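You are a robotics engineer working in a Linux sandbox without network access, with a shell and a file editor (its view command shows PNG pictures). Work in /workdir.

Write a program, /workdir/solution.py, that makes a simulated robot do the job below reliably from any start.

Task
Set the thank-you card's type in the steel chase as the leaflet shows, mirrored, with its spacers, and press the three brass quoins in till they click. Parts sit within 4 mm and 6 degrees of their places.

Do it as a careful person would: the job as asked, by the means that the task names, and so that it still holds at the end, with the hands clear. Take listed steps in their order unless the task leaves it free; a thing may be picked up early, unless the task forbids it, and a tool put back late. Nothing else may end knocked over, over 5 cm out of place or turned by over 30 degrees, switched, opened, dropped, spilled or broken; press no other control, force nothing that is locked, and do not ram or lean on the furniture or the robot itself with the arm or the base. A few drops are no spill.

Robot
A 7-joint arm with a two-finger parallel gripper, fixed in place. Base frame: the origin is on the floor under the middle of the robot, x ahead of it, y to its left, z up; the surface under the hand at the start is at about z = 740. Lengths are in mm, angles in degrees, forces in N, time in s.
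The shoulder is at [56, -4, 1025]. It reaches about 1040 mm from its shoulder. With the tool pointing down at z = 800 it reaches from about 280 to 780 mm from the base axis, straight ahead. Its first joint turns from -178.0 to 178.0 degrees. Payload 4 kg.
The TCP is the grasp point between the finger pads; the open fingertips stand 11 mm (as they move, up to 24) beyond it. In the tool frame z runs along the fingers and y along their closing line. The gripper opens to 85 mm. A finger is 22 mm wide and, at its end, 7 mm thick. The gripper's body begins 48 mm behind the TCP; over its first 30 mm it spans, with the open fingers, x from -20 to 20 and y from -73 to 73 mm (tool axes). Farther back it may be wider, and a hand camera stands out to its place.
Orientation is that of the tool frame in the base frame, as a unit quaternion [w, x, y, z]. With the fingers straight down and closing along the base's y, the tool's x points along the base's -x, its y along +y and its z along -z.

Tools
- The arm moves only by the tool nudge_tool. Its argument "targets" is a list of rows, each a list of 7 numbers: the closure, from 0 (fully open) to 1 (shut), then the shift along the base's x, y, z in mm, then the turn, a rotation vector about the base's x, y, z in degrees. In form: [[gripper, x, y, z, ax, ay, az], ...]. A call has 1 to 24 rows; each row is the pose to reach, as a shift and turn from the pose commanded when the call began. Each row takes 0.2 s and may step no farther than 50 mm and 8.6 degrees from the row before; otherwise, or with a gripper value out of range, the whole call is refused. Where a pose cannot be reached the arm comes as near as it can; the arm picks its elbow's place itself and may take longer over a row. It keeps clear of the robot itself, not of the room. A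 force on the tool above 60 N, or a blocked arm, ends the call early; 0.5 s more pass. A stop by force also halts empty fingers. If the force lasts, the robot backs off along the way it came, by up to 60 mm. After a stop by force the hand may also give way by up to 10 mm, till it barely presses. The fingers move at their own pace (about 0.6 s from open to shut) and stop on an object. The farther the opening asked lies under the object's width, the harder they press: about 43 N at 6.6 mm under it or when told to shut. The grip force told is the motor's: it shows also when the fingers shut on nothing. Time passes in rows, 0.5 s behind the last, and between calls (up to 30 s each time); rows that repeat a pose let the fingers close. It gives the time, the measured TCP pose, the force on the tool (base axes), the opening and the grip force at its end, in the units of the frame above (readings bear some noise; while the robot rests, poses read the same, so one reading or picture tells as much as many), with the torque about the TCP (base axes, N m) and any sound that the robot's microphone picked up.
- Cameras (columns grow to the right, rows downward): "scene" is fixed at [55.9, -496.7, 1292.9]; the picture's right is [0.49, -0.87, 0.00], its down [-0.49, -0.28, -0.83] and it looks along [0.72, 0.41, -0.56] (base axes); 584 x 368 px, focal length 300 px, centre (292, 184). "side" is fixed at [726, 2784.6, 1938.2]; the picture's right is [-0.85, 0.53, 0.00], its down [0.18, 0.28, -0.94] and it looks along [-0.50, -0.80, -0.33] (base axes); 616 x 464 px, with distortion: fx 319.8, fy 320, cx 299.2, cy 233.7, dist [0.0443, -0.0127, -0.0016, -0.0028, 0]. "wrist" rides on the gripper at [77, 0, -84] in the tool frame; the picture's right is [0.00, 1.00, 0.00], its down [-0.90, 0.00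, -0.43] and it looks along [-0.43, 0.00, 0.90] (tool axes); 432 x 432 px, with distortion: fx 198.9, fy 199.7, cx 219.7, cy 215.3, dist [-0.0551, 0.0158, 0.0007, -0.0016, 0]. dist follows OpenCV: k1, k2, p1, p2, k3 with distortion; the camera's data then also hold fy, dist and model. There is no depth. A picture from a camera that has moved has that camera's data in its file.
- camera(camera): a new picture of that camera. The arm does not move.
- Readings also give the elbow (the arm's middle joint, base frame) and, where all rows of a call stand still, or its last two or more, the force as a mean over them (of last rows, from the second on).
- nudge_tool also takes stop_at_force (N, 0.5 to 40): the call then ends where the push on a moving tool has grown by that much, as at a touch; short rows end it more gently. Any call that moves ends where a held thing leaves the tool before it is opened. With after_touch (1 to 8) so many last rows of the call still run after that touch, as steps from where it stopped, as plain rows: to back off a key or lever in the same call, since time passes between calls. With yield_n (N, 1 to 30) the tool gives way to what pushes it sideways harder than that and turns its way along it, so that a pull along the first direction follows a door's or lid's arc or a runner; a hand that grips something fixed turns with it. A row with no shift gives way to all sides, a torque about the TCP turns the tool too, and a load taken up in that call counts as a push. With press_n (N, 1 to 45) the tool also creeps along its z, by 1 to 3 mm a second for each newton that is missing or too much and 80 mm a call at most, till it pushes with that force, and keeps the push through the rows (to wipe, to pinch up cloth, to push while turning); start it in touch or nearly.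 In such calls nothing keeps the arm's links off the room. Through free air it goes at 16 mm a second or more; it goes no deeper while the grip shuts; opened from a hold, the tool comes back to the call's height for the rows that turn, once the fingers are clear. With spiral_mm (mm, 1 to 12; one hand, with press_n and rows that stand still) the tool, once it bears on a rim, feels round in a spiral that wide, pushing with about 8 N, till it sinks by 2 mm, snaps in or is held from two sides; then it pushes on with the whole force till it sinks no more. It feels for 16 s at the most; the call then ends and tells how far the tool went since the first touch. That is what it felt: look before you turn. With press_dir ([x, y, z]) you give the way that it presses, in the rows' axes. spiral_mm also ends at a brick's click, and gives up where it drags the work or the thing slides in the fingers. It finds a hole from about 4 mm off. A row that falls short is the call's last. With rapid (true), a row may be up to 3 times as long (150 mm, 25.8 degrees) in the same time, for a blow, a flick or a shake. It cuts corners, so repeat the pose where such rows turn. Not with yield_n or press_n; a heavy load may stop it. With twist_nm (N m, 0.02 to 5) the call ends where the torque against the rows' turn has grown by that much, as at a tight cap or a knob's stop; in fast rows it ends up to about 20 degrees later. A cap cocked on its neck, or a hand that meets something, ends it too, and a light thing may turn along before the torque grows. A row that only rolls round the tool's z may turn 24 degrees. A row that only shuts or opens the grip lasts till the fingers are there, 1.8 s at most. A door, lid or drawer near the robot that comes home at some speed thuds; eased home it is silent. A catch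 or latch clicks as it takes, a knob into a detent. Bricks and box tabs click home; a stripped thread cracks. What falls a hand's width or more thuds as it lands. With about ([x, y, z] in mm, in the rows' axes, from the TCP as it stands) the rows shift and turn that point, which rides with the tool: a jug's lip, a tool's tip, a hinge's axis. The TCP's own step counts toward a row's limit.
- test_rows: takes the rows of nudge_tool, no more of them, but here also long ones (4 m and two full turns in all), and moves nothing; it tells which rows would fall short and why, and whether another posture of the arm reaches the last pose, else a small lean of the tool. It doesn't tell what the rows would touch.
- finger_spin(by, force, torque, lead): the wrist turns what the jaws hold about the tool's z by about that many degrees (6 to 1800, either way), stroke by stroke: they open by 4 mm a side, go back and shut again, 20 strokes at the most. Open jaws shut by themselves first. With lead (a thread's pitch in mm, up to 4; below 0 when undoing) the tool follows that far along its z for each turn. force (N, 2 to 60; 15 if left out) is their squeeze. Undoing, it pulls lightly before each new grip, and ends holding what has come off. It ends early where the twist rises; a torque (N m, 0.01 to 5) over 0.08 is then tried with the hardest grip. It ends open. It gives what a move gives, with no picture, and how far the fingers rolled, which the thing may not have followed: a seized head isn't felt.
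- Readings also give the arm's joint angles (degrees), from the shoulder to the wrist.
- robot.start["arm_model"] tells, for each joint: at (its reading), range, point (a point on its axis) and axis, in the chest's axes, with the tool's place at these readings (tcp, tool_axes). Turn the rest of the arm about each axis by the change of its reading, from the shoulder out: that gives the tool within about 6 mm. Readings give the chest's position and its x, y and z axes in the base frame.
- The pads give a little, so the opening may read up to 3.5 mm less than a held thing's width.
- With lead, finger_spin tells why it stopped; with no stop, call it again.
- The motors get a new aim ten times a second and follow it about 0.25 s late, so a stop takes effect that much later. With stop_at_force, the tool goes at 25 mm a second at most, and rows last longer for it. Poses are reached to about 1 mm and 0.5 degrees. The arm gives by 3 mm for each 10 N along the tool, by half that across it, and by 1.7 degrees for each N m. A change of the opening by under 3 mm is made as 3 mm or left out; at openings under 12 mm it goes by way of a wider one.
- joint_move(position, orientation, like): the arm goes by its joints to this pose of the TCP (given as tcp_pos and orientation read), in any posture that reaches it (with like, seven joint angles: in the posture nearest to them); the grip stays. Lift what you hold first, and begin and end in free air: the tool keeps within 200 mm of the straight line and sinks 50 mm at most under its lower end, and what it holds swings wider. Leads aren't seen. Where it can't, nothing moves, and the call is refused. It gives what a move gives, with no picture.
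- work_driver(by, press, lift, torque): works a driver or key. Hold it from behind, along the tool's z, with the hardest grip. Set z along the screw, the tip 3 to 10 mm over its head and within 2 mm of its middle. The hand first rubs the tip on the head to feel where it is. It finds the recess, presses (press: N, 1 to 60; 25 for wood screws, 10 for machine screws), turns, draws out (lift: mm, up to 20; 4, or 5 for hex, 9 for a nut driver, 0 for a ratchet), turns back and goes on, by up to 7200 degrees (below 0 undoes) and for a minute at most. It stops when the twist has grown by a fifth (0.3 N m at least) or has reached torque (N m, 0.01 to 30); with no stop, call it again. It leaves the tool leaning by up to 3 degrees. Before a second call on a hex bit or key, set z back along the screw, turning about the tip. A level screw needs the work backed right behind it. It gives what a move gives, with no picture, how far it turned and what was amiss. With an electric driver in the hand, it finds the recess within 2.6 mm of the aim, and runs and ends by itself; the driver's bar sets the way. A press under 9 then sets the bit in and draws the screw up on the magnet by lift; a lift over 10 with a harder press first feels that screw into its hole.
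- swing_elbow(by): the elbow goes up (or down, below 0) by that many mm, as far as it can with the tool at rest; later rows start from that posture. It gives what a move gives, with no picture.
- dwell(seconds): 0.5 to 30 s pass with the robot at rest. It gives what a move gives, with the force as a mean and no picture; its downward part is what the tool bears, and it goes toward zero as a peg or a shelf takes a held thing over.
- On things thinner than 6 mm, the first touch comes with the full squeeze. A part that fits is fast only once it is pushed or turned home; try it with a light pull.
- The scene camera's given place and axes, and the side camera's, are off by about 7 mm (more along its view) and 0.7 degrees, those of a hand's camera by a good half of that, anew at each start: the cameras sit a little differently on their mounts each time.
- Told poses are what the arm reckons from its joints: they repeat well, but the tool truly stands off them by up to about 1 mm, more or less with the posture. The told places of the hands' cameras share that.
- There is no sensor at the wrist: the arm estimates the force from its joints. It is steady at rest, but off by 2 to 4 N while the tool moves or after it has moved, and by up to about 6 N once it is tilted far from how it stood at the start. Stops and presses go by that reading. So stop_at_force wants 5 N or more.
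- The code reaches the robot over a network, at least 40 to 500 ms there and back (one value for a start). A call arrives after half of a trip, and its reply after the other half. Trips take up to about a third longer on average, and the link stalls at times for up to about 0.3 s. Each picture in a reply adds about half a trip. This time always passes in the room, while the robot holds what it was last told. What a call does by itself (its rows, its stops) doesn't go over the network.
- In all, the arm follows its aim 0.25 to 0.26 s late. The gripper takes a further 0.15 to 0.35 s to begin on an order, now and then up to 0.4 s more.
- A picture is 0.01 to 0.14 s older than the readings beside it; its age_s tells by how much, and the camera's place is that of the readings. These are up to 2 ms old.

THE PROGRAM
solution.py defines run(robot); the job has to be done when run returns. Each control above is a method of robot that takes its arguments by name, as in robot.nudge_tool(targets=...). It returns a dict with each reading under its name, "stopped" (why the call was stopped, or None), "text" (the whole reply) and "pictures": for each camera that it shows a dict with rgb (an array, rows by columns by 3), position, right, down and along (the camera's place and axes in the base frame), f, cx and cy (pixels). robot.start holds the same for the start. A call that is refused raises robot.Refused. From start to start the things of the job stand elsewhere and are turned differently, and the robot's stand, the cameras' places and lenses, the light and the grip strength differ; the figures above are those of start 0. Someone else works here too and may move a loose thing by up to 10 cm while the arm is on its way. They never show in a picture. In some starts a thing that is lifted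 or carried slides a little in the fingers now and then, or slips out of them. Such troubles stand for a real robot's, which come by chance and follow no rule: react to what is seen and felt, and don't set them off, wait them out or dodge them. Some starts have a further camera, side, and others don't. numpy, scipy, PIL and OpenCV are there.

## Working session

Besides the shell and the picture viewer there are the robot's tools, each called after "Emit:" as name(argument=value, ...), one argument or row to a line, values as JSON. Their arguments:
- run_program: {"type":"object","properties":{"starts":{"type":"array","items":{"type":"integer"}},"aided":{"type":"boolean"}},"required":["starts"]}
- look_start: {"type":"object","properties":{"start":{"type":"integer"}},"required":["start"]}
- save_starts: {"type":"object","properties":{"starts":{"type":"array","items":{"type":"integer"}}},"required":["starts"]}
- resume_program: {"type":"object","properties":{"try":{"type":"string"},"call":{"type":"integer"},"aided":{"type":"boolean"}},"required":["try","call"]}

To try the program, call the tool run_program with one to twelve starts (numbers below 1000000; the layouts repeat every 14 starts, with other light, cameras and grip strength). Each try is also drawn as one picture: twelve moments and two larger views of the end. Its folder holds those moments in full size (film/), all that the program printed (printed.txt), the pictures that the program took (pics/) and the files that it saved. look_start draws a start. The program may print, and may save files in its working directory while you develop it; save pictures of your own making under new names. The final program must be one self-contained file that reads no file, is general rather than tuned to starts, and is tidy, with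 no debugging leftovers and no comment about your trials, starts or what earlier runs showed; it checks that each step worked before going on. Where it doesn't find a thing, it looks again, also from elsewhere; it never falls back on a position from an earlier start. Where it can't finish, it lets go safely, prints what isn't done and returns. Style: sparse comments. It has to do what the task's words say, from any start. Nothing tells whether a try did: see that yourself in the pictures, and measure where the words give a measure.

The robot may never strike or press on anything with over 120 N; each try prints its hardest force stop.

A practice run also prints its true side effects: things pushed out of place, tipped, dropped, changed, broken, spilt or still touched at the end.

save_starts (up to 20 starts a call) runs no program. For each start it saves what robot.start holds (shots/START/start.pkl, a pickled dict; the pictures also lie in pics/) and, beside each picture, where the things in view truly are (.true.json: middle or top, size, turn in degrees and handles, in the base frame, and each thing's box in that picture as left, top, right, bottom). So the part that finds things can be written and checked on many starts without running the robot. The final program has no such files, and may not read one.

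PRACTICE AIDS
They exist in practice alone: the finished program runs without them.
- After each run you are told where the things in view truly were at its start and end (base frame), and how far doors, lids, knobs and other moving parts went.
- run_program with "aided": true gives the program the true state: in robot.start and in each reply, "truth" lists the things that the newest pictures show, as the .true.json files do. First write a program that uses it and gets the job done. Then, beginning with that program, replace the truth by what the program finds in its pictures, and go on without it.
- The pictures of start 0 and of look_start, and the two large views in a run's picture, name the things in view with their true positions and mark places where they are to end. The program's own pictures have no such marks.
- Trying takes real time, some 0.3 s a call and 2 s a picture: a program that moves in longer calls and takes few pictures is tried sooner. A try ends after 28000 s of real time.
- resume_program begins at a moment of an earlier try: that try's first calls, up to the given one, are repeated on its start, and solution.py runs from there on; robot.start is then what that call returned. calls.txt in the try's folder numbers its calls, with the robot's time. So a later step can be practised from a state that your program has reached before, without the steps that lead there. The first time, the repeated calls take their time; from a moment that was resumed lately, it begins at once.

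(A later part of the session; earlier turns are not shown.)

View /workdir/runs/011_start0/film.png

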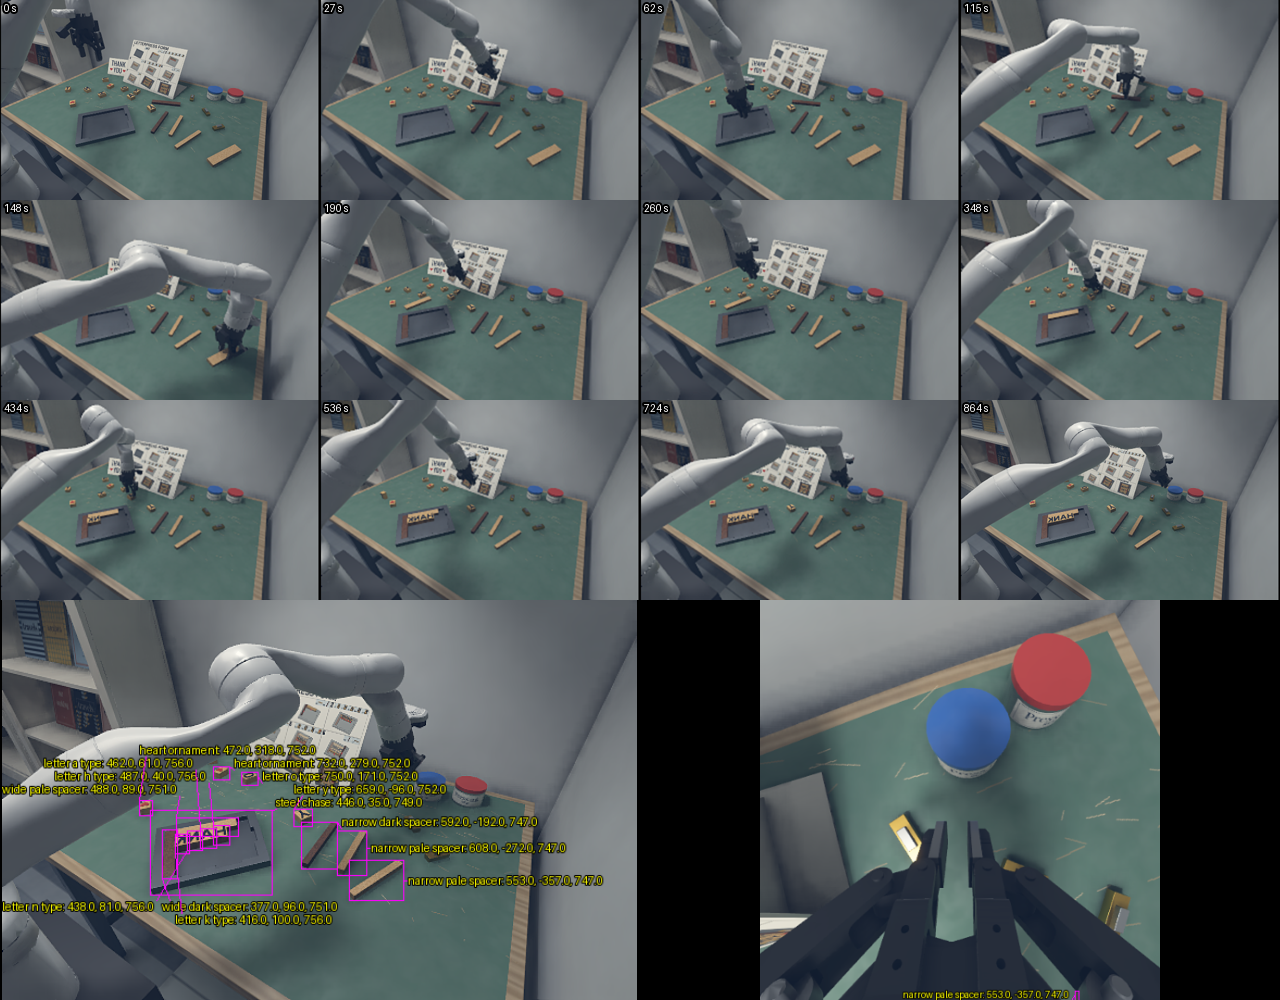

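```bash
cd /workdir && ls && wc -l src/*.py && cat src/a_model.py
```

```text
base.py
build.py
geo.py
glyphs.pkl
lg.sh
mont.py
pics
runs
shots
solution.py
src
start0
t1.py
t10.py
t2.py
t3.py
t4.py
t5.py
t6.py
t7.py
t8.py
t9.py
tc.py
td.py
tq.py
tv.py
v
vis0.py
  184 src/a_model.py
  476 src/b_vision.py
  167 src/c_arm.py
  510 src/d_job.py
   27 src/dev.py
 1364 total
"""Sets the thank-you card's type in the chase and locks it with the three quoins.

Lengths are in mm, angles in degrees. A part's frame has its origin under its middle and z up.
The chase's frame has x to the right and y up as in the leaflet's view from above.
"""
from dataclasses import dataclass
from functools import lru_cache
from itertools import chain, product

import cv2
import numpy as np
from scipy.optimize import least_squares
from scipy.spatial.transform import Rotation

UP = np.array([0.0, 0.0, 1.0])


def turn(axis, degrees):
    return Rotation.from_euler(axis, degrees, degrees=True).as_matrix()


def wrap(angle, period=360):
    return (angle + period / 2) % period - period / 2


def along(heading):
    return np.array([np.cos(np.radians(heading)), np.sin(np.radians(heading)), 0.0])


def frame(origin=(0, 0, 0), rotation=None):
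    m = np.eye(4)
    m[:3, 3] = origin
    if rotation is not None:
        m[:3, :3] = rotation
    return m


def flat(x, y, z, yaw):
    return frame((x, y, z), turn("z", yaw))


def apply(m, points):
    return np.asarray(points, float) @ m[:3, :3].T + m[:3, 3]


def inverse(m):
    return np.linalg.inv(m)


def yaw_of(m):
    return np.degrees(np.arctan2(m[1, 0], m[0, 0]))


def grid(xs, ys, zs):
    return np.stack(np.meshgrid(xs, ys, zs, indexing="ij"), -1).reshape(-1, 3).astype(float)


# ---------------------------------------------------------------- the parts and the form

def rectangle(length, width):
    return turned([(length / 2, -width / 2), (length / 2, width / 2)])


def arc(x, y, radius, start, end):
    return [(x + radius * np.cos(a), y + radius * np.sin(a)) for a in np.radians(np.linspace(start, end, 7))]


def mirrored(half):
    return half + [(-x, y) for x, y in half[::-1]]


def turned(half):
    return half + [(-x, -y) for x, y in half]


@dataclass(frozen=True, eq=False)
class Kind:
    name: str
    family: str
    stuff: str
    size: tuple
    period: int = 180   # the part looks the same after this turn
    marks: tuple = ()   # outline of the glyph or knob, then of its hole
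    mark_height: float = 0.0

    @property
    def height(self):
        return max(self.size[2], self.mark_height)


def type_block(name, width, period, *marks):
    return Kind(name, "type", "pale wood", (width, 42.0, 22.0), period, marks, 23.0)


TYPE = {kind.name: kind for kind in (
    type_block("T", 27, 360, mirrored([(3.5, -17.5), (3.5, 11), (11.3, 11), (11.3, 17.5)])),
    type_block("H", 32, 180, turned([(6.6, -3.2), (6.6, -17.5), (13.6, -17.5), (13.6, 17.5), (6.6, 17.5), (6.6, 3.2)])),
    type_block("A", 33, 360, mirrored([(5.9, -10.2), (8.1, -17.5), (14.7, -17.5), (4, 17.5)]),
               [(3.7, -3.7), (0, 8), (-3.7, -3.7)]),
    type_block("N", 30, 180, turned([(6, 3.2), (6, -17.5), (12.8, -17.5), (12.8, 17.5), (5.4, 17.5)])),
    type_block("K", 28, 360, [(5, -17.5), (12, -17.5), (12, 17.5), (5, 17.5), (5, 6.5), (-3.5, 17.5), (-12, 17.5),
                              (-1.3, 3.3), (-11.8, -17.5), (-4.2, -17.5), (3.4, -3.2), (5, -5.3)]),
    type_block("Y", 32, 360, mirrored([(3.5, -17.5), (3.5, -2.7), (14.4, 17.5), (7, 17.5), (0.1, 5.3)])),
    type_block("O", 31, 180, turned(arc(0, 4.4, 13.1, 0, 180)), turned(arc(0, 4.4, 6.4, 0, 180))),
    type_block("U", 29, 360, arc(0, -5.1, 12.4, 180, 360) + [(12.4, 17.5), (5.4, 17.5)]
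               + arc(0, -5.2, 5.4, 360, 180) + [(-5.4, 17.5), (-12.4, 17.5)]),
    type_block("heart", 29, 360, mirrored([(0.1, -10.3), (7.7, -3), (11.6, 2), (12, 6), (10, 9.4), (6.5, 10.9),
                                           (3, 10), (0.1, 7.4)])),
)}
WIDE_DARK = Kind("wide dark spacer", "spacer", "dark wood", (166.0, 25.0, 15.0))
NARROW_DARK = Kind("narrow dark spacer", "spacer", "dark wood", (166.0, 17.0, 15.0))
WIDE_PALE = Kind("wide pale spacer", "spacer", "pale wood", (151.0, 34.0, 15.0))
NARROW_PALE = Kind("narrow pale spacer", "spacer", "pale wood", (151.0, 17.0, 15.0))
KNOB = (28.0, 12.0)
QUOIN = Kind("quoin", "quoin", "brass", (56.0, 22.0, 15.0), 180, (rectangle(*KNOB),), 23.0)
SPACERS = (WIDE_DARK, NARROW_DARK, WIDE_PALE, NARROW_PALE)

FLOOR, RIM = 4.0, 19.0
OUTER = (126.8, 106.6)
CHASE = Kind("chase", "chase", "steel", (2 * OUTER[0], 2 * OUTER[1], RIM + 2))
LEFT, RIGHT, TOP, BOTTOM = -104.8, 103.0, 84.7, -82.6
NOTCH_DEPTH, NOTCH_HALF = 8.6, 28.5
FOOT_NOTCHES, SIDE_NOTCH = (-44.0, 36.2), 1.05
POCKET = ([(LEFT, TOP), (LEFT, BOTTOM)]
          + [(x + s * NOTCH_HALF, BOTTOM - d * NOTCH_DEPTH) for x in FOOT_NOTCHES
             for s, d in ((-1, 0), (-1, 1), (1, 1), (1, 0))]
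          + [(RIGHT, BOTTOM)]
          + [(RIGHT + d * NOTCH_DEPTH, SIDE_NOTCH + s * NOTCH_HALF) for s, d in ((-1, 0), (-1, 1), (1, 1), (1, 0))]
          + [(RIGHT, TOP)])


@dataclass(eq=False)
class Slot:
    kind: Kind
    x: float
    y: float
    yaw: float = 0.0
    beside_type: bool = False   # a finger has to fit between this spacer and the taller type

    @property
    def pose(self):
        return flat(self.x, self.y, FLOOR, self.yaw)


def line_of_type(names, y):
    """A line is given as it prints, and is set from right to left."""
    slots, x = [], -79.5
    for name in names[::-1]:
        width = TYPE[name].size[0] + 0.2
        slots.append(Slot(TYPE[name], x + width / 2, y))
        x += width
    return slots


FORM = ([Slot(WIDE_DARK, -92.1, 1.05, 90), Slot(WIDE_PALE, -4.0, 67.5)]
        + line_of_type("THANK", 29.3)
        + [Slot(NARROW_PALE, -4.0, -0.4, beside_type=True)]
        + line_of_type(["heart", "Y", "O", "U", "heart"], -30.1)
        + [Slot(NARROW_PALE, -4.0, -59.8, beside_type=True), Slot(NARROW_DARK, 80.3, 1.05, 90, beside_type=True)]
        + [Slot(QUOIN, x, -79.9) for x in FOOT_NOTCHES] + [Slot(QUOIN, 100.3, SIDE_NOTCH, 90)])


@dataclass(eq=False)
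class Part:
    kind: Kind
    pose: np.ndarray
    score: float = 0.0
    distance: float = 0.0   # from the camera that saw it

    @property
    def at(self):
        return self.pose[:3, 3]

    def corners(self, z):
        length, width, _ = self.kind.size
        return apply(self.pose, grid([-length / 2, length / 2], [-width / 2, width / 2], [z]))

    def gap_to(self, points):
        """Horizontal distance of points from the part's outline, below 0 inside."""
        q = np.abs(apply(inverse(self.pose), points)[..., :2]) - np.array(self.kind.size[:2]) / 2
        return np.linalg.norm(np.maximum(q, 0), axis=-1) + np.minimum(q.max(-1), 0)
```

```bash
cd /workdir && cat src/b_vision.py
```

```text
# ---------------------------------------------------------------- seeing

CAMERA_AT = np.array([76.8, 0.0, -85.3])
CAMERA_AXES = np.array([[0, 1, 0], [-0.902, 0, -0.431], [-0.431, 0, 0.902]])


def fingertip(opening):
    """How far the fingertips stand beyond the TCP."""
    return float(np.interp(opening, [0, 17, 30, 42, 53, 64, 75, 85], [23.7, 23.9, 23.2, 22.1, 20.3, 17.9, 14.7, 10.8]))


class View:
    """A wrist picture. Colour ratios against the green mat tell things apart; plain mixes locate their edges."""

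    def __init__(self, picture, opening, mount):
        self.picture = picture
        r, g, b = cv2.split(cv2.GaussianBlur(picture["rgb"].astype(np.float32), (0, 0), 0.6))
        total = r + g + b + 30
        red, yellow = (r - g) / total, (g - b) / total
        mat = (red < -0.035) & (yellow > -0.005) & (yellow < 0.08) & (total > 200)
        red0, yellow0 = (np.median(red[mat]), np.median(yellow[mat])) if mat.sum() > 2000 else (-0.075, 0.025)
        red, yellow = red - np.float32(red0), yellow - np.float32(yellow0)
        self.channel = {"red": red, "yellow": yellow, "warm": red + yellow / 2}
        mixes = {"light": 0.3 * total, "pale wood": r - b / 2, "dark wood": r - g, "brass": r - b, "green": g}
        self.channel.update({name: mix / np.median(total[:250]) for name, mix in mixes.items()})
        self.remount(mount)
        self.clear = self.not_hidden_by_hand(opening, mount)

    def not_hidden_by_hand(self, opening, mount):
        clear = np.ones(self.picture["rgb"].shape[:2], np.uint8)
        y, z = opening / 2, fingertip(opening)
        finger = 11, [(y, z), (y + 7, z), (y + 14, z - 12), (y, z - 38), (y + 14, z - 38)]
        links = 16, [(y - 1, z - 36), (y + 25, z - 36), (y + 60, z - 55), (5, -55), (90, -55)]
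        for half, outline in (finger, links):
            for side in (-1, 1):
                corners = np.array([(x, side * v, w) for x in (-half, half) for v, w in outline])
                pixels = self.pixel((corners - CAMERA_AT) @ CAMERA_AXES.T - mount[:3])
                cv2.fillConvexPoly(clear, cv2.convexHull(np.int32(pixels.round())), 0)
        clear[int(0.8 * len(clear)):] = 0
        margin = 9 if mount.any() else 17
        clear = cv2.erode(clear, np.ones((margin, margin), np.uint8))
        clear[:3], clear[:, :3], clear[:, -3:] = 0, 0, 0
        return clear

    def hide(self, part):
        length, width, _ = part.kind.size
        corners = grid([-length / 2 - 2, length / 2 + 2], [-width / 2 - 2, width / 2 + 2], [0, part.kind.height])
        cv2.fillConvexPoly(self.clear, cv2.convexHull(np.int32(self.project(apply(part.pose, corners)).round())), 0)

    def placement(self, mount):
        p = self.picture
        axes = np.array([p["right"], p["down"], p["along"]])
        return p["position"] + mount[:3] @ axes, Rotation.from_rotvec(mount[3:], degrees=True).as_matrix() @ axes

    def remount(self, mount):
        self.eye, self.axes = self.placement(mount)

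    def pixel(self, local):
        p = self.picture
        depth = np.maximum(local[..., 2], 1)
        x, y = np.clip(local[..., 0] / depth, -2, 2), np.clip(local[..., 1] / depth, -2, 2)
        k1, k2, p1, p2, k3 = p.get("dist", np.zeros(5))
        r2 = x * x + y * y
        radial = 1 + r2 * (k1 + r2 * (k2 + r2 * k3))
        u = x * radial + 2 * p1 * x * y + p2 * (r2 + 2 * x * x)
        v = y * radial + 2 * p2 * x * y + p1 * (r2 + 2 * y * y)
        return np.stack([p["f"] * u + p["cx"], p.get("fy", p["f"]) * v + p["cy"]], -1)

    def project(self, points, mount=None):
        eye, axes = (self.eye, self.axes) if mount is None else self.placement(mount)
        return self.pixel((points - eye) @ axes.T)

    def read(self, name, pixels):
        uv = pixels.astype(np.float32).reshape(len(pixels), -1, 2)
        image, how = (self.clear, cv2.INTER_NEAREST) if name == "clear" else (self.channel[name], cv2.INTER_LINEAR)
        return cv2.remap(image, uv[..., 0], uv[..., 1], how).reshape(pixels.shape[:-1])

    def sees(self, points):
        return self.read("clear", self.project(points)) > 0

    def pixel_size(self, point):
        return np.linalg.norm(point - self.eye) / self.picture["f"]

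    def plan(self, xs, ys, z):
        """Pixels of a level grid (rows along y), and which of them are in sight."""
        points = grid(xs, ys, [z]).reshape(len(xs), len(ys), 3).transpose(1, 0, 2)
        pixels = self.project(points)
        steep = np.linalg.norm(points[..., :2] - self.eye[:2], axis=-1) < 1.6 * (self.eye[2] - z)
        return pixels, (self.read("clear", pixels) > 0) & steep

    def match(self, edges, pose, name, reach):
        """Looks across each edge point for the steepest fall of a channel."""
        points = apply(pose, edges[:, :3])
        at = self.project(points)
        tangent = self.project(points + edges[:, 3:6] @ pose[:3, :3].T) - at
        tangent /= np.linalg.norm(tangent, axis=1, keepdims=True) + 1e-9
        normal = tangent[:, ::-1] * [1, -1]
        normal *= np.sign(((self.project(points + edges[:, 6:9] @ pose[:3, :3].T) - at) * normal).sum(1))[:, None]
        steps = np.arange(-reach - 1.5, reach + 1.6, 0.5)
        line = at[:, None] + steps[:, None] * normal[:, None]
        profile = sum(self.read(name, line + k * tangent[:, None]) for k in (-1, 0, 1)) / 3
        fall = (profile[:, :-4] + profile[:, 1:-3] - profile[:, 3:-1] - profile[:, 4:]) / 2
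        steps = steps[2:-2]
        best = 1 + np.argmax(fall[:, 1:-1] * (1 - 0.3 * (steps[1:-1] / reach) ** 2), 1)
        a, b, c = (fall[np.arange(len(at)), best + k] for k in (-1, 0, 1))
        offset = steps[best] + 0.5 * np.clip((a - c) / np.minimum(2 * (a - 2 * b + c), -1e-9), -1, 1)
        seen = self.read("clear", at) > 0
        return Match(self, edges[:, :3], at + offset[:, None] * normal, normal, offset, seen, seen & (b > 0.014))


@dataclass
class Match:
    view: View
    points: np.ndarray
    pixels: np.ndarray
    normals: np.ndarray
    offsets: np.ndarray
    seen: np.ndarray
    found: np.ndarray

    def errors(self, pose, mount=None):
        k = self.found
        return ((self.view.project(apply(pose, self.points[k]), mount) - self.pixels[k]) * self.normals[k]).sum(1)

    def hits(self, tolerance=1.2):
        return self.found & (np.abs(self.offsets) < tolerance)


def edge_points(a, b, normal, step):
    """Rows of point, tangent and the direction in which the channel falls."""
    length = np.linalg.norm(b - a)
    tangent = (b - a) / length
    margin = min(2.0, length / 2)
    spots = np.linspace(margin, length - margin, max(1, int(round((length - 2 * margin) / step)) + 1))
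    return np.hstack([a + spots[:, None] * tangent, np.tile([*tangent, *normal], (len(spots), 1))])


def polygon_edges(outline, z, step, outward=True):
    corners = np.array([(x, y, z) for x, y in outline], float)
    sign = np.sign(cv2.contourArea(np.float32(corners[:, :2]), True)) * (1 if outward else -1)
    return np.vstack([edge_points(a, b, sign * np.cross(b - a, UP) / np.linalg.norm(b - a), step)
                      for a, b in zip(corners, np.roll(corners, -1, 0)) if np.linalg.norm(b - a) > 2.5])


@lru_cache(None)
def face_edges(kind):
    length, width, height = kind.size
    corners = np.array([(x, y, height) for x, y in rectangle(length, width)])
    return np.vstack([edge_points(a, b, np.cross(b - a, UP) / np.linalg.norm(b - a), 2 + np.linalg.norm(b - a) / 50)
                      for a, b in zip(corners, np.roll(corners, -1, 0))])


@lru_cache(None)
def mark_edges(kind):
    return np.vstack([polygon_edges(m, kind.mark_height, 2.5, i > 0) for i, m in enumerate(kind.marks)])


def mark_channel(kind):
    return "green" if kind.name == "heart" else kind.stuff


def fit(match_all, pose_of, start, reaches, prior):
    """Alternates between finding edges and moving the model onto them."""
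    values = np.array(start, float)
    for reach in reaches:
        matches = match_all(pose_of(values), reach)
        for _ in range(3):
            def errors(v):
                pose = pose_of(v)
                return np.concatenate([m.errors(pose) for m in matches])
            e = errors(values)
            if len(e) < 8:
                return values
            slope = np.stack([(errors(values + d) - e) / 0.05 for d in 0.05 * np.eye(len(values))], 1)
            weighted = slope.T / (1 + (3 * e / reach) ** 2)
            values -= np.linalg.solve(weighted @ slope + np.diag(prior), weighted @ e + prior * (values - start))
    return values


def side_shows(view, pose, edges, height):
    """Whether the wall under each edge of a top face is in sight."""
    to_eye = apply(inverse(pose), view.eye) - edges[:, :3]
    return height * (to_eye * edges[:, 6:]).sum(1) * view.picture["f"] / (to_eye ** 2).sum(1) > 1


def match_face(view, kind, pose, reach):
    edges = face_edges(kind)
    shaded = side_shows(view, pose, edges, kind.size[2]) & (kind.stuff == "dark wood")
    return [view.match(edges[k], pose, name, reach) for k, name in ((~shaded, kind.stuff), (shaded, "light")) if k.any()]


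def match_part(view, kind, pose, reach, outline=True):
    matches = match_face(view, kind, pose, reach) if outline or kind.family != "type" else []
    if kind.marks:
        edges = mark_edges(kind).copy()
        if kind.family == "type":
            # A glyph's flank is as dark as its face, so towards the camera it ends at its foot.
            edges[((apply(inverse(pose), view.eye) - edges[:, :3]) * edges[:, 6:]).sum(1) < 0, 2] = kind.size[2]
        matches.append(view.match(edges, pose, mark_channel(kind), reach))
    return matches


def fit_flat(view, kind, pose, reaches=(3, 2, 1.5), outline=True):
    def pose_of(v):
        return pose @ flat(v[0], v[1], 0, v[2])
    return pose_of(fit(lambda p, reach: match_part(view, kind, p, reach, outline), pose_of, np.zeros(3), reaches,
                       np.full(3, 0.02)))


def fit_held(view, kind, pose, reaches=(6, 3, 2, 1.5)):
    """Between the pads a part can only slide along its x and z and swing about its y."""
    def pose_of(v):
        return pose @ frame(kind.height * UP + [v[0], 0, v[1]], turn("y", v[2])) @ frame(-kind.height * UP)
    return pose_of(fit(lambda p, reach: match_part(view, kind, p, reach, outline=False), pose_of, np.zeros(3), reaches,
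                       np.array([0.05, 0.5, 0.3])))


def draw(polygons, half, step, yaw=0.0):
    """Polygons as a soft mask on a square grid round the origin (rows along y)."""
    n = 2 * int(half / step) + 1
    image = np.zeros((4 * n, 4 * n), np.float32)
    for i, polygon in enumerate(polygons):
        corners = np.array(polygon) @ turn("z", yaw)[:2, :2].T * 4 / step + 2 * n - 0.5
        cv2.fillPoly(image, [np.int32(corners.round())], float(i == 0))
    return cv2.resize(image, (n, n), interpolation=cv2.INTER_AREA)


def mark_likeness(view, kind, pose):
    length, width, height = kind.size
    points = grid(np.arange(1 - length / 2, length / 2 - 0.5), np.arange(1 - width / 2, width / 2 - 0.5), [height])
    to_eye = apply(inverse(pose), view.eye) - points
    on_mark = np.float32(points + to_eye / to_eye[:, 2:] * (kind.mark_height - height) + 40)
    mark = cv2.GaussianBlur(draw(kind.marks, 40, 1.0), (0, 0), 0.4 + 0.8 * view.pixel_size(pose[:3, 3]))
    wanted = cv2.remap(mark, on_mark[:, :1], on_mark[:, 1:2], cv2.INTER_LINEAR).ravel()
    pixels = view.project(apply(pose, points))
    seen = view.read("clear", pixels) > 0
    if seen.mean() < 0.3:
        return 0.0
    values = view.read("yellow" if kind is QUOIN else mark_channel(kind), pixels)[seen]
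    if values.std() < 0.008 or wanted[seen].std() < 0.05:
        return 0.0
    return -float(np.corrcoef(values, wanted[seen])[0, 1])


def wood_share(view, kind, pose):
    """How much of a spacer's face has its colour."""
    length, width, height = kind.size
    points = grid(np.linspace(4 - length / 2, length / 2 - 4, 30), np.linspace(4 - width / 2, width / 2 - 4, 4), [height])
    pixels = view.project(apply(pose, points))
    pixels = pixels[view.read("clear", pixels) > 0]
    if len(pixels) < 20 or (np.median(view.read("yellow", pixels)) > 0.018) != (kind.stuff == "pale wood"):
        return 0.0
    return float((view.read("warm", pixels) > 0.07).mean())


def judge(view, kind, pose, outline=True):
    """From 0 to 1: how well the picture bears out this part at this pose."""
    if kind.marks and not outline:
        return mark_likeness(view, kind, pose)
    matches = match_face(view, kind, pose, 2)
    tolerance = max(1.0, 0.9 / view.pixel_size(pose[:3, 3]))
    hits, seen, x = (np.concatenate(c) for c in zip(*[(m.hits(tolerance), m.seen, m.points[:, 0]) for m in matches]))
    if seen.mean() < (0.7 if outline else 0.3):
        return 0.0
    support = hits.sum() / seen.sum()
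    if kind.marks:
        return mark_likeness(view, kind, pose) * min(1.0, 0.4 + 0.75 * support)
    ends = [seen & (side * x > kind.size[0] / 2 - 0.1) for side in (-1, 1)]
    ends = [hits[end].mean() for end in ends if end.sum() > 2]
    return wood_share(view, kind, pose) * (0.65 * support + 0.35 * (np.mean(ends) if ends else 0))


def amid_mat(view, part):
    length, width, _ = part.kind.size
    ring = polygon_edges(rectangle(length + 16, width + 16), 0, 5)[:, :3]
    pixels = np.array([view.project(apply(part.pose, ring + z * UP)) for z in (0, part.kind.height)])
    seen = (view.read("clear", pixels) > 0).all(0)
    return seen.any() and is_mat(view, pixels).any(0)[seen].mean() > 0.55


@lru_cache(4096)
def template(kind, yaw, step, lean):
    """The part's face from above and the area to compare; lean is how far its raised mark appears shifted."""
    length, width = kind.size[:2]
    half = np.hypot(length + 9, width + 9) / 2
    face = draw([rectangle(length, width)], half, step, yaw)
    if kind.marks:
        shift = turn("z", -yaw)[:2, :2] @ lean
        face *= 1 - draw([np.array(m) + shift for m in kind.marks], half, step, yaw)
    return cv2.GaussianBlur(face, (0, 0), 0.7), np.uint8(draw([rectangle(length + 9, width + 9)], half, step, yaw) > 0.5)


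def guess(view, kind, centre, span, yaws, base):
    """The best correlation with the part within span of centre, and the pose there."""
    step, top = 1.5 if kind.marks else 2.0, base + kind.size[2]
    lean = tuple(np.round((centre - view.eye[:2]) * (kind.height - kind.size[2]) / (view.eye[2] - top) * (kind is QUOIN)))
    n = len(template(kind, 0, step, lean)[0]) // 2
    xs, ys = (c + step * np.arange(-n - int(s / step), n + int(s / step) + 1) for c, s in zip(centre, span))
    pixels, seen = view.plan(xs, ys, top)
    image = view.read(mark_channel(kind), pixels)
    image[~seen] = image.mean()
    best = (-np.inf, flat(*centre, base, 0))
    for yaw in yaws:
        face, area = template(kind, int(yaw) % kind.period, step, lean)
        answer = np.nan_to_num(cv2.matchTemplate(image, face, cv2.TM_CCOEFF_NORMED, mask=area), posinf=0, neginf=0)
        _, value, _, (i, j) = cv2.minMaxLoc(answer)
        if value > best[0]:
            best = (value, flat(xs[i + n], ys[j + n], base, yaw))
    return best


def identify(view, spots, base):
    """The part that best explains a blob, given as the x and y of its cells."""
    _, sides, angle = cv2.minAreaRect(np.float32(spots))
    long, short = max(sides), min(sides)
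    angle += 90 * (sides[1] > sides[0])
    middle, span = (spots.min(0) + spots.max(0)) / 2, np.ptp(spots, axis=0) / 2
    trials = []
    if long > 90:
        yaws = 2 * round(angle / 2) + np.arange(-4, 5, 2) if short < 48 else np.arange(0, 180, 4)
        trials += [(k, guess(view, k, middle, span, yaws, base)[1]) for k in SPACERS]
    if long <= 90 or short > 30 or long > 185:
        small = [(k, *guess(view, k, middle, np.maximum(span - 8, 10), range(0, k.period, 10), base))
                 for k in (*TYPE.values(), QUOIN)]
        trials += [(k, pose) for k, _, pose in sorted(small, key=lambda s: -s[1])[:3]]
    parts = []
    for kind, pose in trials:
        pose = fit_flat(view, kind, pose)
        parts.append(Part(kind, pose, judge(view, kind, pose), np.linalg.norm(view.eye - pose[:3, 3])))
    return max(parts, key=lambda p: p.score)


def find_parts(view, table, allowed):
    """The parts that a view shows, and the middles of the blobs that it leaves unexplained."""
    step = 2.0
    reach = 1.6 * (view.eye[2] - table)
    xs, ys = (np.arange(c - reach, c + reach, step) for c in view.eye[:2])
    pixels, seen = view.plan(xs, ys, table + 15)
    cells = np.stack([*np.meshgrid(xs, ys), np.full(seen.shape, table + 15)], -1)
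    mask = np.uint8(seen & (view.read("red", pixels) > 0.055))
    disc = cv2.getStructuringElement(cv2.MORPH_ELLIPSE, (5, 5))
    mask = cv2.morphologyEx(cv2.morphologyEx(mask, cv2.MORPH_OPEN, np.ones((2, 2), np.uint8)), cv2.MORPH_CLOSE, disc)
    behind = view.eye + (cells - view.eye) * (view.eye[2] - table) / (view.eye[2] - table - 15)
    mask[mask > 0] = allowed(cells[mask > 0]) & allowed(behind[mask > 0])
    parts, unexplained = [], []
    for _ in range(3):
        mask = cv2.morphologyEx(mask, cv2.MORPH_OPEN, disc)
        count, labels = cv2.connectedComponents(mask)
        for label in range(1, count):
            blob = labels == label
            spots = cells[blob]
            mask[blob] = 0
            if not 400 < len(spots) * step ** 2 < 20000:
                continue
            part = identify(view, spots[:, :2], table)
            if part.score > 0.77 and amid_mat(view, part) and all(p.gap_to(part.at) > 3 for p in parts):
                parts.append(part)
                mask[blob] = part.gap_to(spots) > 6
            elif not parts or min(p.gap_to(spots.mean(0)) for p in parts) > 15:
                unexplained.append(spots.mean(0))
    return parts, unexplained


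CHASE_OUTLINE = polygon_edges(rectangle(2 * OUTER[0], 2 * OUTER[1]), RIM, 5)
CHASE_POCKET = polygon_edges(POCKET, RIM, 4, outward=False)


def match_chase(view, pose, reach, filled=()):
    """The outline against the mat, and the pocket's rim where its dark wall shows."""
    eye = apply(inverse(pose), view.eye)
    outline = CHASE_OUTLINE[~side_shows(view, pose, CHASE_OUTLINE, RIM)]
    bare = ((eye - CHASE_POCKET[:, :3]) * CHASE_POCKET[:, 6:]).sum(1) > 0.12 * eye[2]
    for slot in filled:
        bare &= Part(slot.kind, slot.pose).gap_to(CHASE_POCKET[:, :3]) > 8
    matches = [view.match(outline, pose, "red", reach)]
    if bare.any():
        matches.append(view.match(CHASE_POCKET[bare], pose, "light", reach))
    return matches


def share_found(matches):
    return sum(m.hits().sum() for m in matches) / max(60, sum(m.seen.sum() for m in matches))


def fit_chase(view, pose, filled=(), reaches=(4, 2, 1.5)):
    def pose_of(v):
        return pose @ flat(v[0], v[1], 0, v[2])
    pose = pose_of(fit(lambda p, reach: match_chase(view, p, reach, filled), pose_of, np.zeros(3), reaches,
                       np.full(3, 0.2)))
    return pose, share_found(match_chase(view, pose, 2, filled))


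def is_mat(view, pixels):
    return (view.read("red", pixels) < 0.028) & (view.read("yellow", pixels) > -0.035)


def search_chase(views, table):
    """The pose, but for a half turn, at which a steel frame lies within mat."""
    step = 4.0
    xs, ys = np.arange(120, 1000, step), np.arange(-800, 800, step)
    votes, count = np.zeros((2, len(ys), len(xs)), np.float32), 0
    for view in views:
        pixels, seen = view.plan(xs, ys, table + RIM)
        red, yellow = view.read("red", pixels), view.read("yellow", pixels)
        votes += seen * np.array([(red > 0.028) & (red < 0.1) & (yellow < -0.02), is_mat(view, pixels)])
        count = count + seen
    steel, mat = np.float32(votes / np.maximum(count, 1))
    best = (-np.inf, None)
    for yaw in range(0, 180, 3):
        outer = draw([rectangle(2 * OUTER[0], 2 * OUTER[1])], 190, step, yaw)
        walls = outer - draw([rectangle(2 * OUTER[0] - 36, 2 * OUTER[1] - 36)], 190, step, yaw)
        ring = draw([rectangle(2 * OUTER[0] + 36, 2 * OUTER[1] + 36)], 190, step, yaw) - outer
        answer = (cv2.matchTemplate(steel - mat, walls / walls.sum(), cv2.TM_CCORR)
                  + cv2.matchTemplate(mat - steel, ring / ring.sum(), cv2.TM_CCORR))
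        _, value, _, (i, j) = cv2.minMaxLoc(answer)
        if value > best[0]:
            best = (value, flat(xs[i + len(ring) // 2], ys[j + len(ring) // 2], table, yaw))
    return best[1] if best[0] > 0.8 else None


def calibrate(views, chase, mount, table=None, reaches=(9, 6, 3, 2, 1.5)):
    """Finds how the camera sits on its mount, and the chase, from views of the empty chase."""
    values = np.array([*chase[:3, 3], yaw_of(chase), *mount])
    expected = np.array([0, 0, chase[2, 3] if table is None else table, 0, 0, 0, 0, 0, 0, 0])
    weights = np.array([0, 0, 0.3 if table is None else 100, 0, 0.3, 0.3, 0.3, 2, 2, 2])
    for reach in (*reaches, None):
        for view in views:
            view.remount(values[4:])
        matches = [m for view in views for m in match_chase(view, flat(*values[:4]), reach or 2)]
        if reach:
            def errors(v):
                return np.concatenate([m.errors(flat(*v[:4]), v[4:]) for m in matches])
            def weighted(v, w=1 / np.hypot(1, 3 * errors(values) / reach)):
                return np.concatenate([w * errors(v), weights * (v - expected)])
            values = least_squares(weighted, values, x_scale="jac").x
    return flat(*values[:4]), values[4:], share_found(matches)




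class Mat:
    """A map of the cutting mat. Whatever wide area never shows as mat counts as something tall."""
    STEP = 4.0
    XS, YS = np.arange(60, 1240, STEP), np.arange(-960, 960, STEP)

    def __init__(self, views, table):
        bare = False
        for view in views:
            pixels, seen = view.plan(self.XS, self.YS, table)
            bare = bare | (seen & is_mat(view, pixels))
        bare = cv2.morphologyEx(np.uint8(bare), cv2.MORPH_OPEN, np.ones((3, 3), np.uint8))
        _, labels, stats, _ = cv2.connectedComponentsWithStats(bare)
        self.bare = np.uint8(labels == 1 + np.argmax(stats[1:, cv2.CC_STAT_AREA]))
        hull = cv2.fillConvexPoly(np.zeros_like(bare), cv2.convexHull(cv2.findNonZero(self.bare)), 1)
        self.inside = self.depth(hull)
        self.to_tall = None

    def depth(self, mask):
        return cv2.distanceTransform(np.uint8(mask), cv2.DIST_L2, 5) * self.STEP

    def discount(self, low_things):
        cells = grid(self.XS, self.YS, [0]).reshape(len(self.XS), -1, 3).transpose(1, 0, 2)
        for thing in low_things:
            self.bare |= thing.gap_to(cells) < 8
        tall = cv2.morphologyEx(1 - self.bare, cv2.MORPH_OPEN, cv2.getStructuringElement(cv2.MORPH_ELLIPSE, (13, 13)))
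        self.to_tall = self.depth(1 - tall) - self.depth(tall)

    def read(self, layer, points):
        i, j = (np.clip(np.int32((points[..., k] - axis[0]) / self.STEP + 0.5), 0, len(axis) - 1)
                for k, axis in enumerate((self.XS, self.YS)))
        return layer[j, i]

    def holds(self, points):
        return (self.read(self.inside, points) > 8) & (self.read(self.to_tall, points) > -35)
```

```bash
cd /workdir && cat src/c_arm.py && cat src/dev.py && cat build.py lg.sh
```

```text
# ---------------------------------------------------------------- the arm

OPEN = 85.0
WRIST_LENGTH, WRIST_REACH = 309.5, (330.0, 720.0)
ROLL_LIMIT = 160.0
SWING_RADIUS = 620.0


class Setback(Exception):
    """A step went wrong and may be tried again."""


def hand(heading, tilt=0.0, lean=0.0):
    """The camera's side faces heading; tilt points the fingers that way, lean across it."""
    return turn("z", heading) @ turn("y", -tilt) @ turn("x", lean) @ np.diag([1.0, -1.0, -1.0])


def hand_at(point, rotation, tool_point):
    """The tool's pose that brings one of its points to a place."""
    return frame(point - rotation @ np.asarray(tool_point, float), rotation)


def shifted(pose, shift):
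    return frame(pose[:3, 3] + shift, pose[:3, :3])


def angle_between(a, b):
    return np.degrees(Rotation.from_matrix(a[:3, :3] @ b[:3, :3].T).magnitude())


def between(a, b, share):
    swing = Rotation.from_matrix(b[:3, :3] @ a[:3, :3].T).as_rotvec()
    return frame(a[:3, 3] + share * (b[:3, 3] - a[:3, 3]), Rotation.from_rotvec(share * swing).as_matrix() @ a[:3, :3])


@lru_cache(None)
def hand_shape(opening):
    """Points on the hand's surface, in the tool frame."""
    y, z = opening / 2, fingertip(opening)
    fingers = [grid([-11, 0, 11], [-y - thick, -y, y, y + thick], [z - back])
               for thick, back in ((6.5, 0), (12.5, 6.5), (12.5, 18), (12.5, 30))]
    links = grid([-19, 19], [-y - 30, 0, y + 30], [-25, -48, -78])
    body = [np.array([46 * along(a) - back * UP for a in range(0, 360, 30)]) for back in (78, 120, 180, 260)]
    camera = grid([55, 78, 100], [-25, 0, 25], [-110, -78])
    return np.vstack([*fingers, links, *body, camera])


class Arm:
    def __init__(self, robot):
        self.robot, self.state = robot, robot.start
        self.shoulder = np.array(robot.start["chest position"]) + [60, 0, 0]
        self.aim, self.opening = self.pose, OPEN
        self.clicked = False

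    @property
    def pose(self):
        w, *xyz = self.state["orientation"]
        return frame(self.state["tcp_pos"], Rotation.from_quat([*xyz, w]).as_matrix())

    @property
    def width(self):
        return self.state["width"]

    def polar(self, point):
        x, y = point[:2] - self.shoulder[:2]
        return np.hypot(x, y), np.degrees(np.arctan2(y, x))

    def spot(self, radius, bearing, z):
        return np.array([*self.shoulder[:2], z]) + radius * along(bearing)

    def roll(self, pose):
        return wrap(yaw_of(pose) - self.polar(pose[:3, 3])[1])

    def stretch(self, pose):
        return np.linalg.norm(apply(pose, -WRIST_LENGTH * UP) - self.shoulder)

    def reaches(self, pose):
        return (WRIST_REACH[0] < self.stretch(pose) < WRIST_REACH[1] and self.polar(pose[:3, 3])[0] > 240
                and abs(self.roll(pose)) < ROLL_LIMIT)

    def picture(self):
        return self.robot.camera(camera="wrist")["pictures"]["wrist"]

    def unwind(self, pose):
        """Goes to a pose in free air by the joints, into the posture with the elbow above the arm."""
        x, y, z, w = Rotation.from_matrix(pose[:3, :3]).as_quat().tolist()
        like = [self.polar(pose[:3, 3])[1], 20, 0, 90, 0, 70, self.roll(pose)]
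        self.state = self.robot.joint_move(position=pose[:3, 3].tolist(), orientation=[w, x, y, z],
                                           like=[float(a) for a in like])
        self.aim = self.pose
        log("unwind", self.state["tcp_pos"], self.state["joint angles"], self.state["stopped"])  #dev

    def run(self, poses, **options):
        """One row for each pose. Tells why the arm stopped early, if it did."""
        for first in range(0, len(poses), 24):
            chunk = poses[first:first + 24]
            rows = [[1 - self.opening / OPEN, *(p[:3, 3] - self.aim[:3, 3]),
                     *Rotation.from_matrix(p[:3, :3] @ self.aim[:3, :3].T).as_rotvec(degrees=True)] for p in chunk]
            self.state = self.robot.nudge_tool(targets=np.array(rows).tolist(), **options)
            self.clicked |= "click" in self.state["text"]
            log_move(self, chunk[-1], len(rows), options)  #dev
            self.aim = self.pose if self.state["stopped"] else chunk[-1]
            if self.state["stopped"]:
                return self.state["stopped"]
        return None

    def move(self, *goals, step=40.0, **options):
        poses, last = [], self.aim
        for goal in goals:
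            count = 1 + int(max(np.linalg.norm(goal[:3, 3] - last[:3, 3]) / step, angle_between(goal, last) / min(8, step / 2)))
            poses += [between(last, goal, k / count) for k in range(1, count + 1)]
            last = goal
        return self.run(poses, **options)

    def go(self, *goals, **options):
        """A move that should meet nothing."""
        if stopped := self.move(*goals, **options):
            raise Setback(f"the arm stopped: {stopped}")

    def settle(self, goal):
        """Ends a move in free air, and takes out the lasting share of what is left to the goal."""
        self.go(goal, step=20)
        for _ in range(3):
            miss = np.linalg.norm(self.pose[:3, 3] - goal[:3, 3])
            self.aim = between(self.aim, self.pose, 0.35 if miss < 1.5 else 0.8)
            if miss < 0.9:
                break
            self.go(goal)

    def grip(self, opening):
        self.opening = float(np.clip(opening, 0, OPEN))
        self.run([self.aim])

    def swing(self, start, goal):
        """Poses on an arc round the shoulder, along which the last joint never passes its stop."""
        ends = np.array([[*self.polar(p[:3, 3]), p[2, 3], self.roll(p)] for p in (start, goal)])
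        attitudes = [frame(rotation=turn("z", -yaw_of(p)) @ p[:3, :3]) for p in (start, goal)]
        radius, bearing, z, roll = ends[1] - ends[0]
        length = np.linalg.norm([radius, np.radians(bearing) * ends[:, 0].max(), z])
        count = 1 + int(max(length / 42, np.hypot(bearing + roll, angle_between(*attitudes)) / 8))
        poses = []
        for share in np.arange(1, count + 1) / count:
            radius, bearing, z, roll = ends[0] + share * (ends[1] - ends[0])
            poses.append(flat(*self.spot(radius, bearing, z), bearing + roll) @ between(*attitudes, share))
        return poses

    def travel(self, goal, height):
        """Goes to a far pose, no lower than height, and drawn in from the tall things at the table's back."""
        def waypoint(pose, limit):
            radius, bearing = self.polar(pose[:3, 3])
            return frame(self.spot(min(radius, limit), bearing, max(pose[2, 3], height)), pose[:3, :3])

        if self.aim[2, 3] < height - 2:
            self.go(waypoint(self.aim, np.inf))
        near = np.linalg.norm(goal[:3, 3] - self.aim[:3, 3]) < 120 and angle_between(goal, self.aim) < 25
        route = [] if near else [waypoint(self.aim, SWING_RADIUS), waypoint(goal, SWING_RADIUS)]
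        route = [self.aim, *route, waypoint(goal, np.inf)]
        if stopped := self.run([p for a, b in zip(route, route[1:]) if not np.allclose(a, b) for p in self.swing(a, b)]):
            raise Setback(f"the arm stopped: {stopped}")
        if goal[2, 3] < height:
            self.go(goal)
        if np.linalg.norm(self.pose[:3, 3] - goal[:3, 3]) > 8 or angle_between(self.pose, goal) > 4:
            self.aim = self.pose
            raise Setback("the arm fell short")
        self.aim = between(self.aim, self.pose, 0.25)



import time as _time
_LOG = open("dev.txt", "w")
def _f(a):
    if isinstance(a, (np.ndarray, list, tuple)) and len(a) and not isinstance(a[0], str):
        return "[" + " ".join(_f(x) for x in a) + "]"
    if isinstance(a, (float, np.floating)):
        return f"{a:.2f}".rstrip("0").rstrip(".")
    return str(a)
def log(*a):
    print(*map(_f, a), file=_LOG, flush=True)
_CALLS = [0]
def log_move(arm, goal, n, options):
    s = arm.state
    extra = [l for l in s["text"].split("\n") if not l.startswith(("chest", "joint", "elbow", "orient", "time", "tcp_pos", "wrist_force", "ft_torque", "width", "grip_force"))]
    log("   .", s["time"], n, options or "", np.round(goal[:3, 3], 1), "err", np.round(arm.pose[:3, 3] - goal[:3, 3], 1), angle_between(arm.pose, goal), "F", s["wrist_force"], "w", s["width"], s["grip_force"], "j", np.round(s["joint angles"]), " | ".join(extra))
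def log_stock(job):
    log("stock", len(job.loose), [f"{p.kind.name[:13]}({p.at[0]:.0f},{p.at[1]:.0f},{yaw_of(p.pose):.0f};{p.score:.2f})" for p in job.loose], "unexplained", [np.round(s[:2]) for s in job.unexplained])
    m = job.mat
    im = cv2.applyColorMap(np.uint8(np.clip(m.to_tall + 60, 0, 255)), cv2.COLORMAP_TURBO); im[m.bare == 0] //= 2; im[m.to_tall < 0, 2] = 255
    cv2.imwrite(f"mat{job.surveys}.png", im.transpose(1, 0, 2)[::-1, ::-1])
def log_grasp(job, g, part):
    if g is None: log("grasp none", part.kind.name, part.at); return
    log("grasp", part.kind.name, part.at[:2], yaw_of(part.pose), "score", part.score, "exact", g.exact, "cost", g.cost, "tilt", np.degrees(np.arccos(min(1, -g.pose[2, 2]))), "roll", job.arm.roll(g.pose), "skew", wrap(yaw_of(g.part.pose) - yaw_of(part.pose)), "open", g.opening, "room", job.room(apply(g.pose, hand_shape(round(g.opening))), but=part))
def log_tool(job, seat):
    p = inverse(job.chase) @ job.arm.pose @ job.held.pose
    log("part at", p[:3, 3] - seat[:3, 3], Rotation.from_matrix(p[:3, :3] @ seat[:3, :3].T).as_rotvec(degrees=True), "F", np.array(job.arm.state["wrist_force"]) @ job.chase[:3, :3])
import sys,re
dev='final' not in sys.argv
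s=''.join(open(f'src/{n}.py').read().rstrip('\n')+'\n\n\n' for n in ('a_model','b_vision','c_arm','d_job')).rstrip('\n')+'\n'
if dev: s+=open('src/dev.py').read()
else: s=''.join(l for l in s.splitlines(True) if not l.rstrip().endswith('#dev'))
open('solution.py','w').write(s); compile(s,'solution.py','exec'); print(len(s.splitlines()),'lines')
#!/bin/bash
# usage: lg.sh dir  -> dev log without plain moves
grep -v '^   \.' $1/dev.txt | cut -c1-${2:-200}
```

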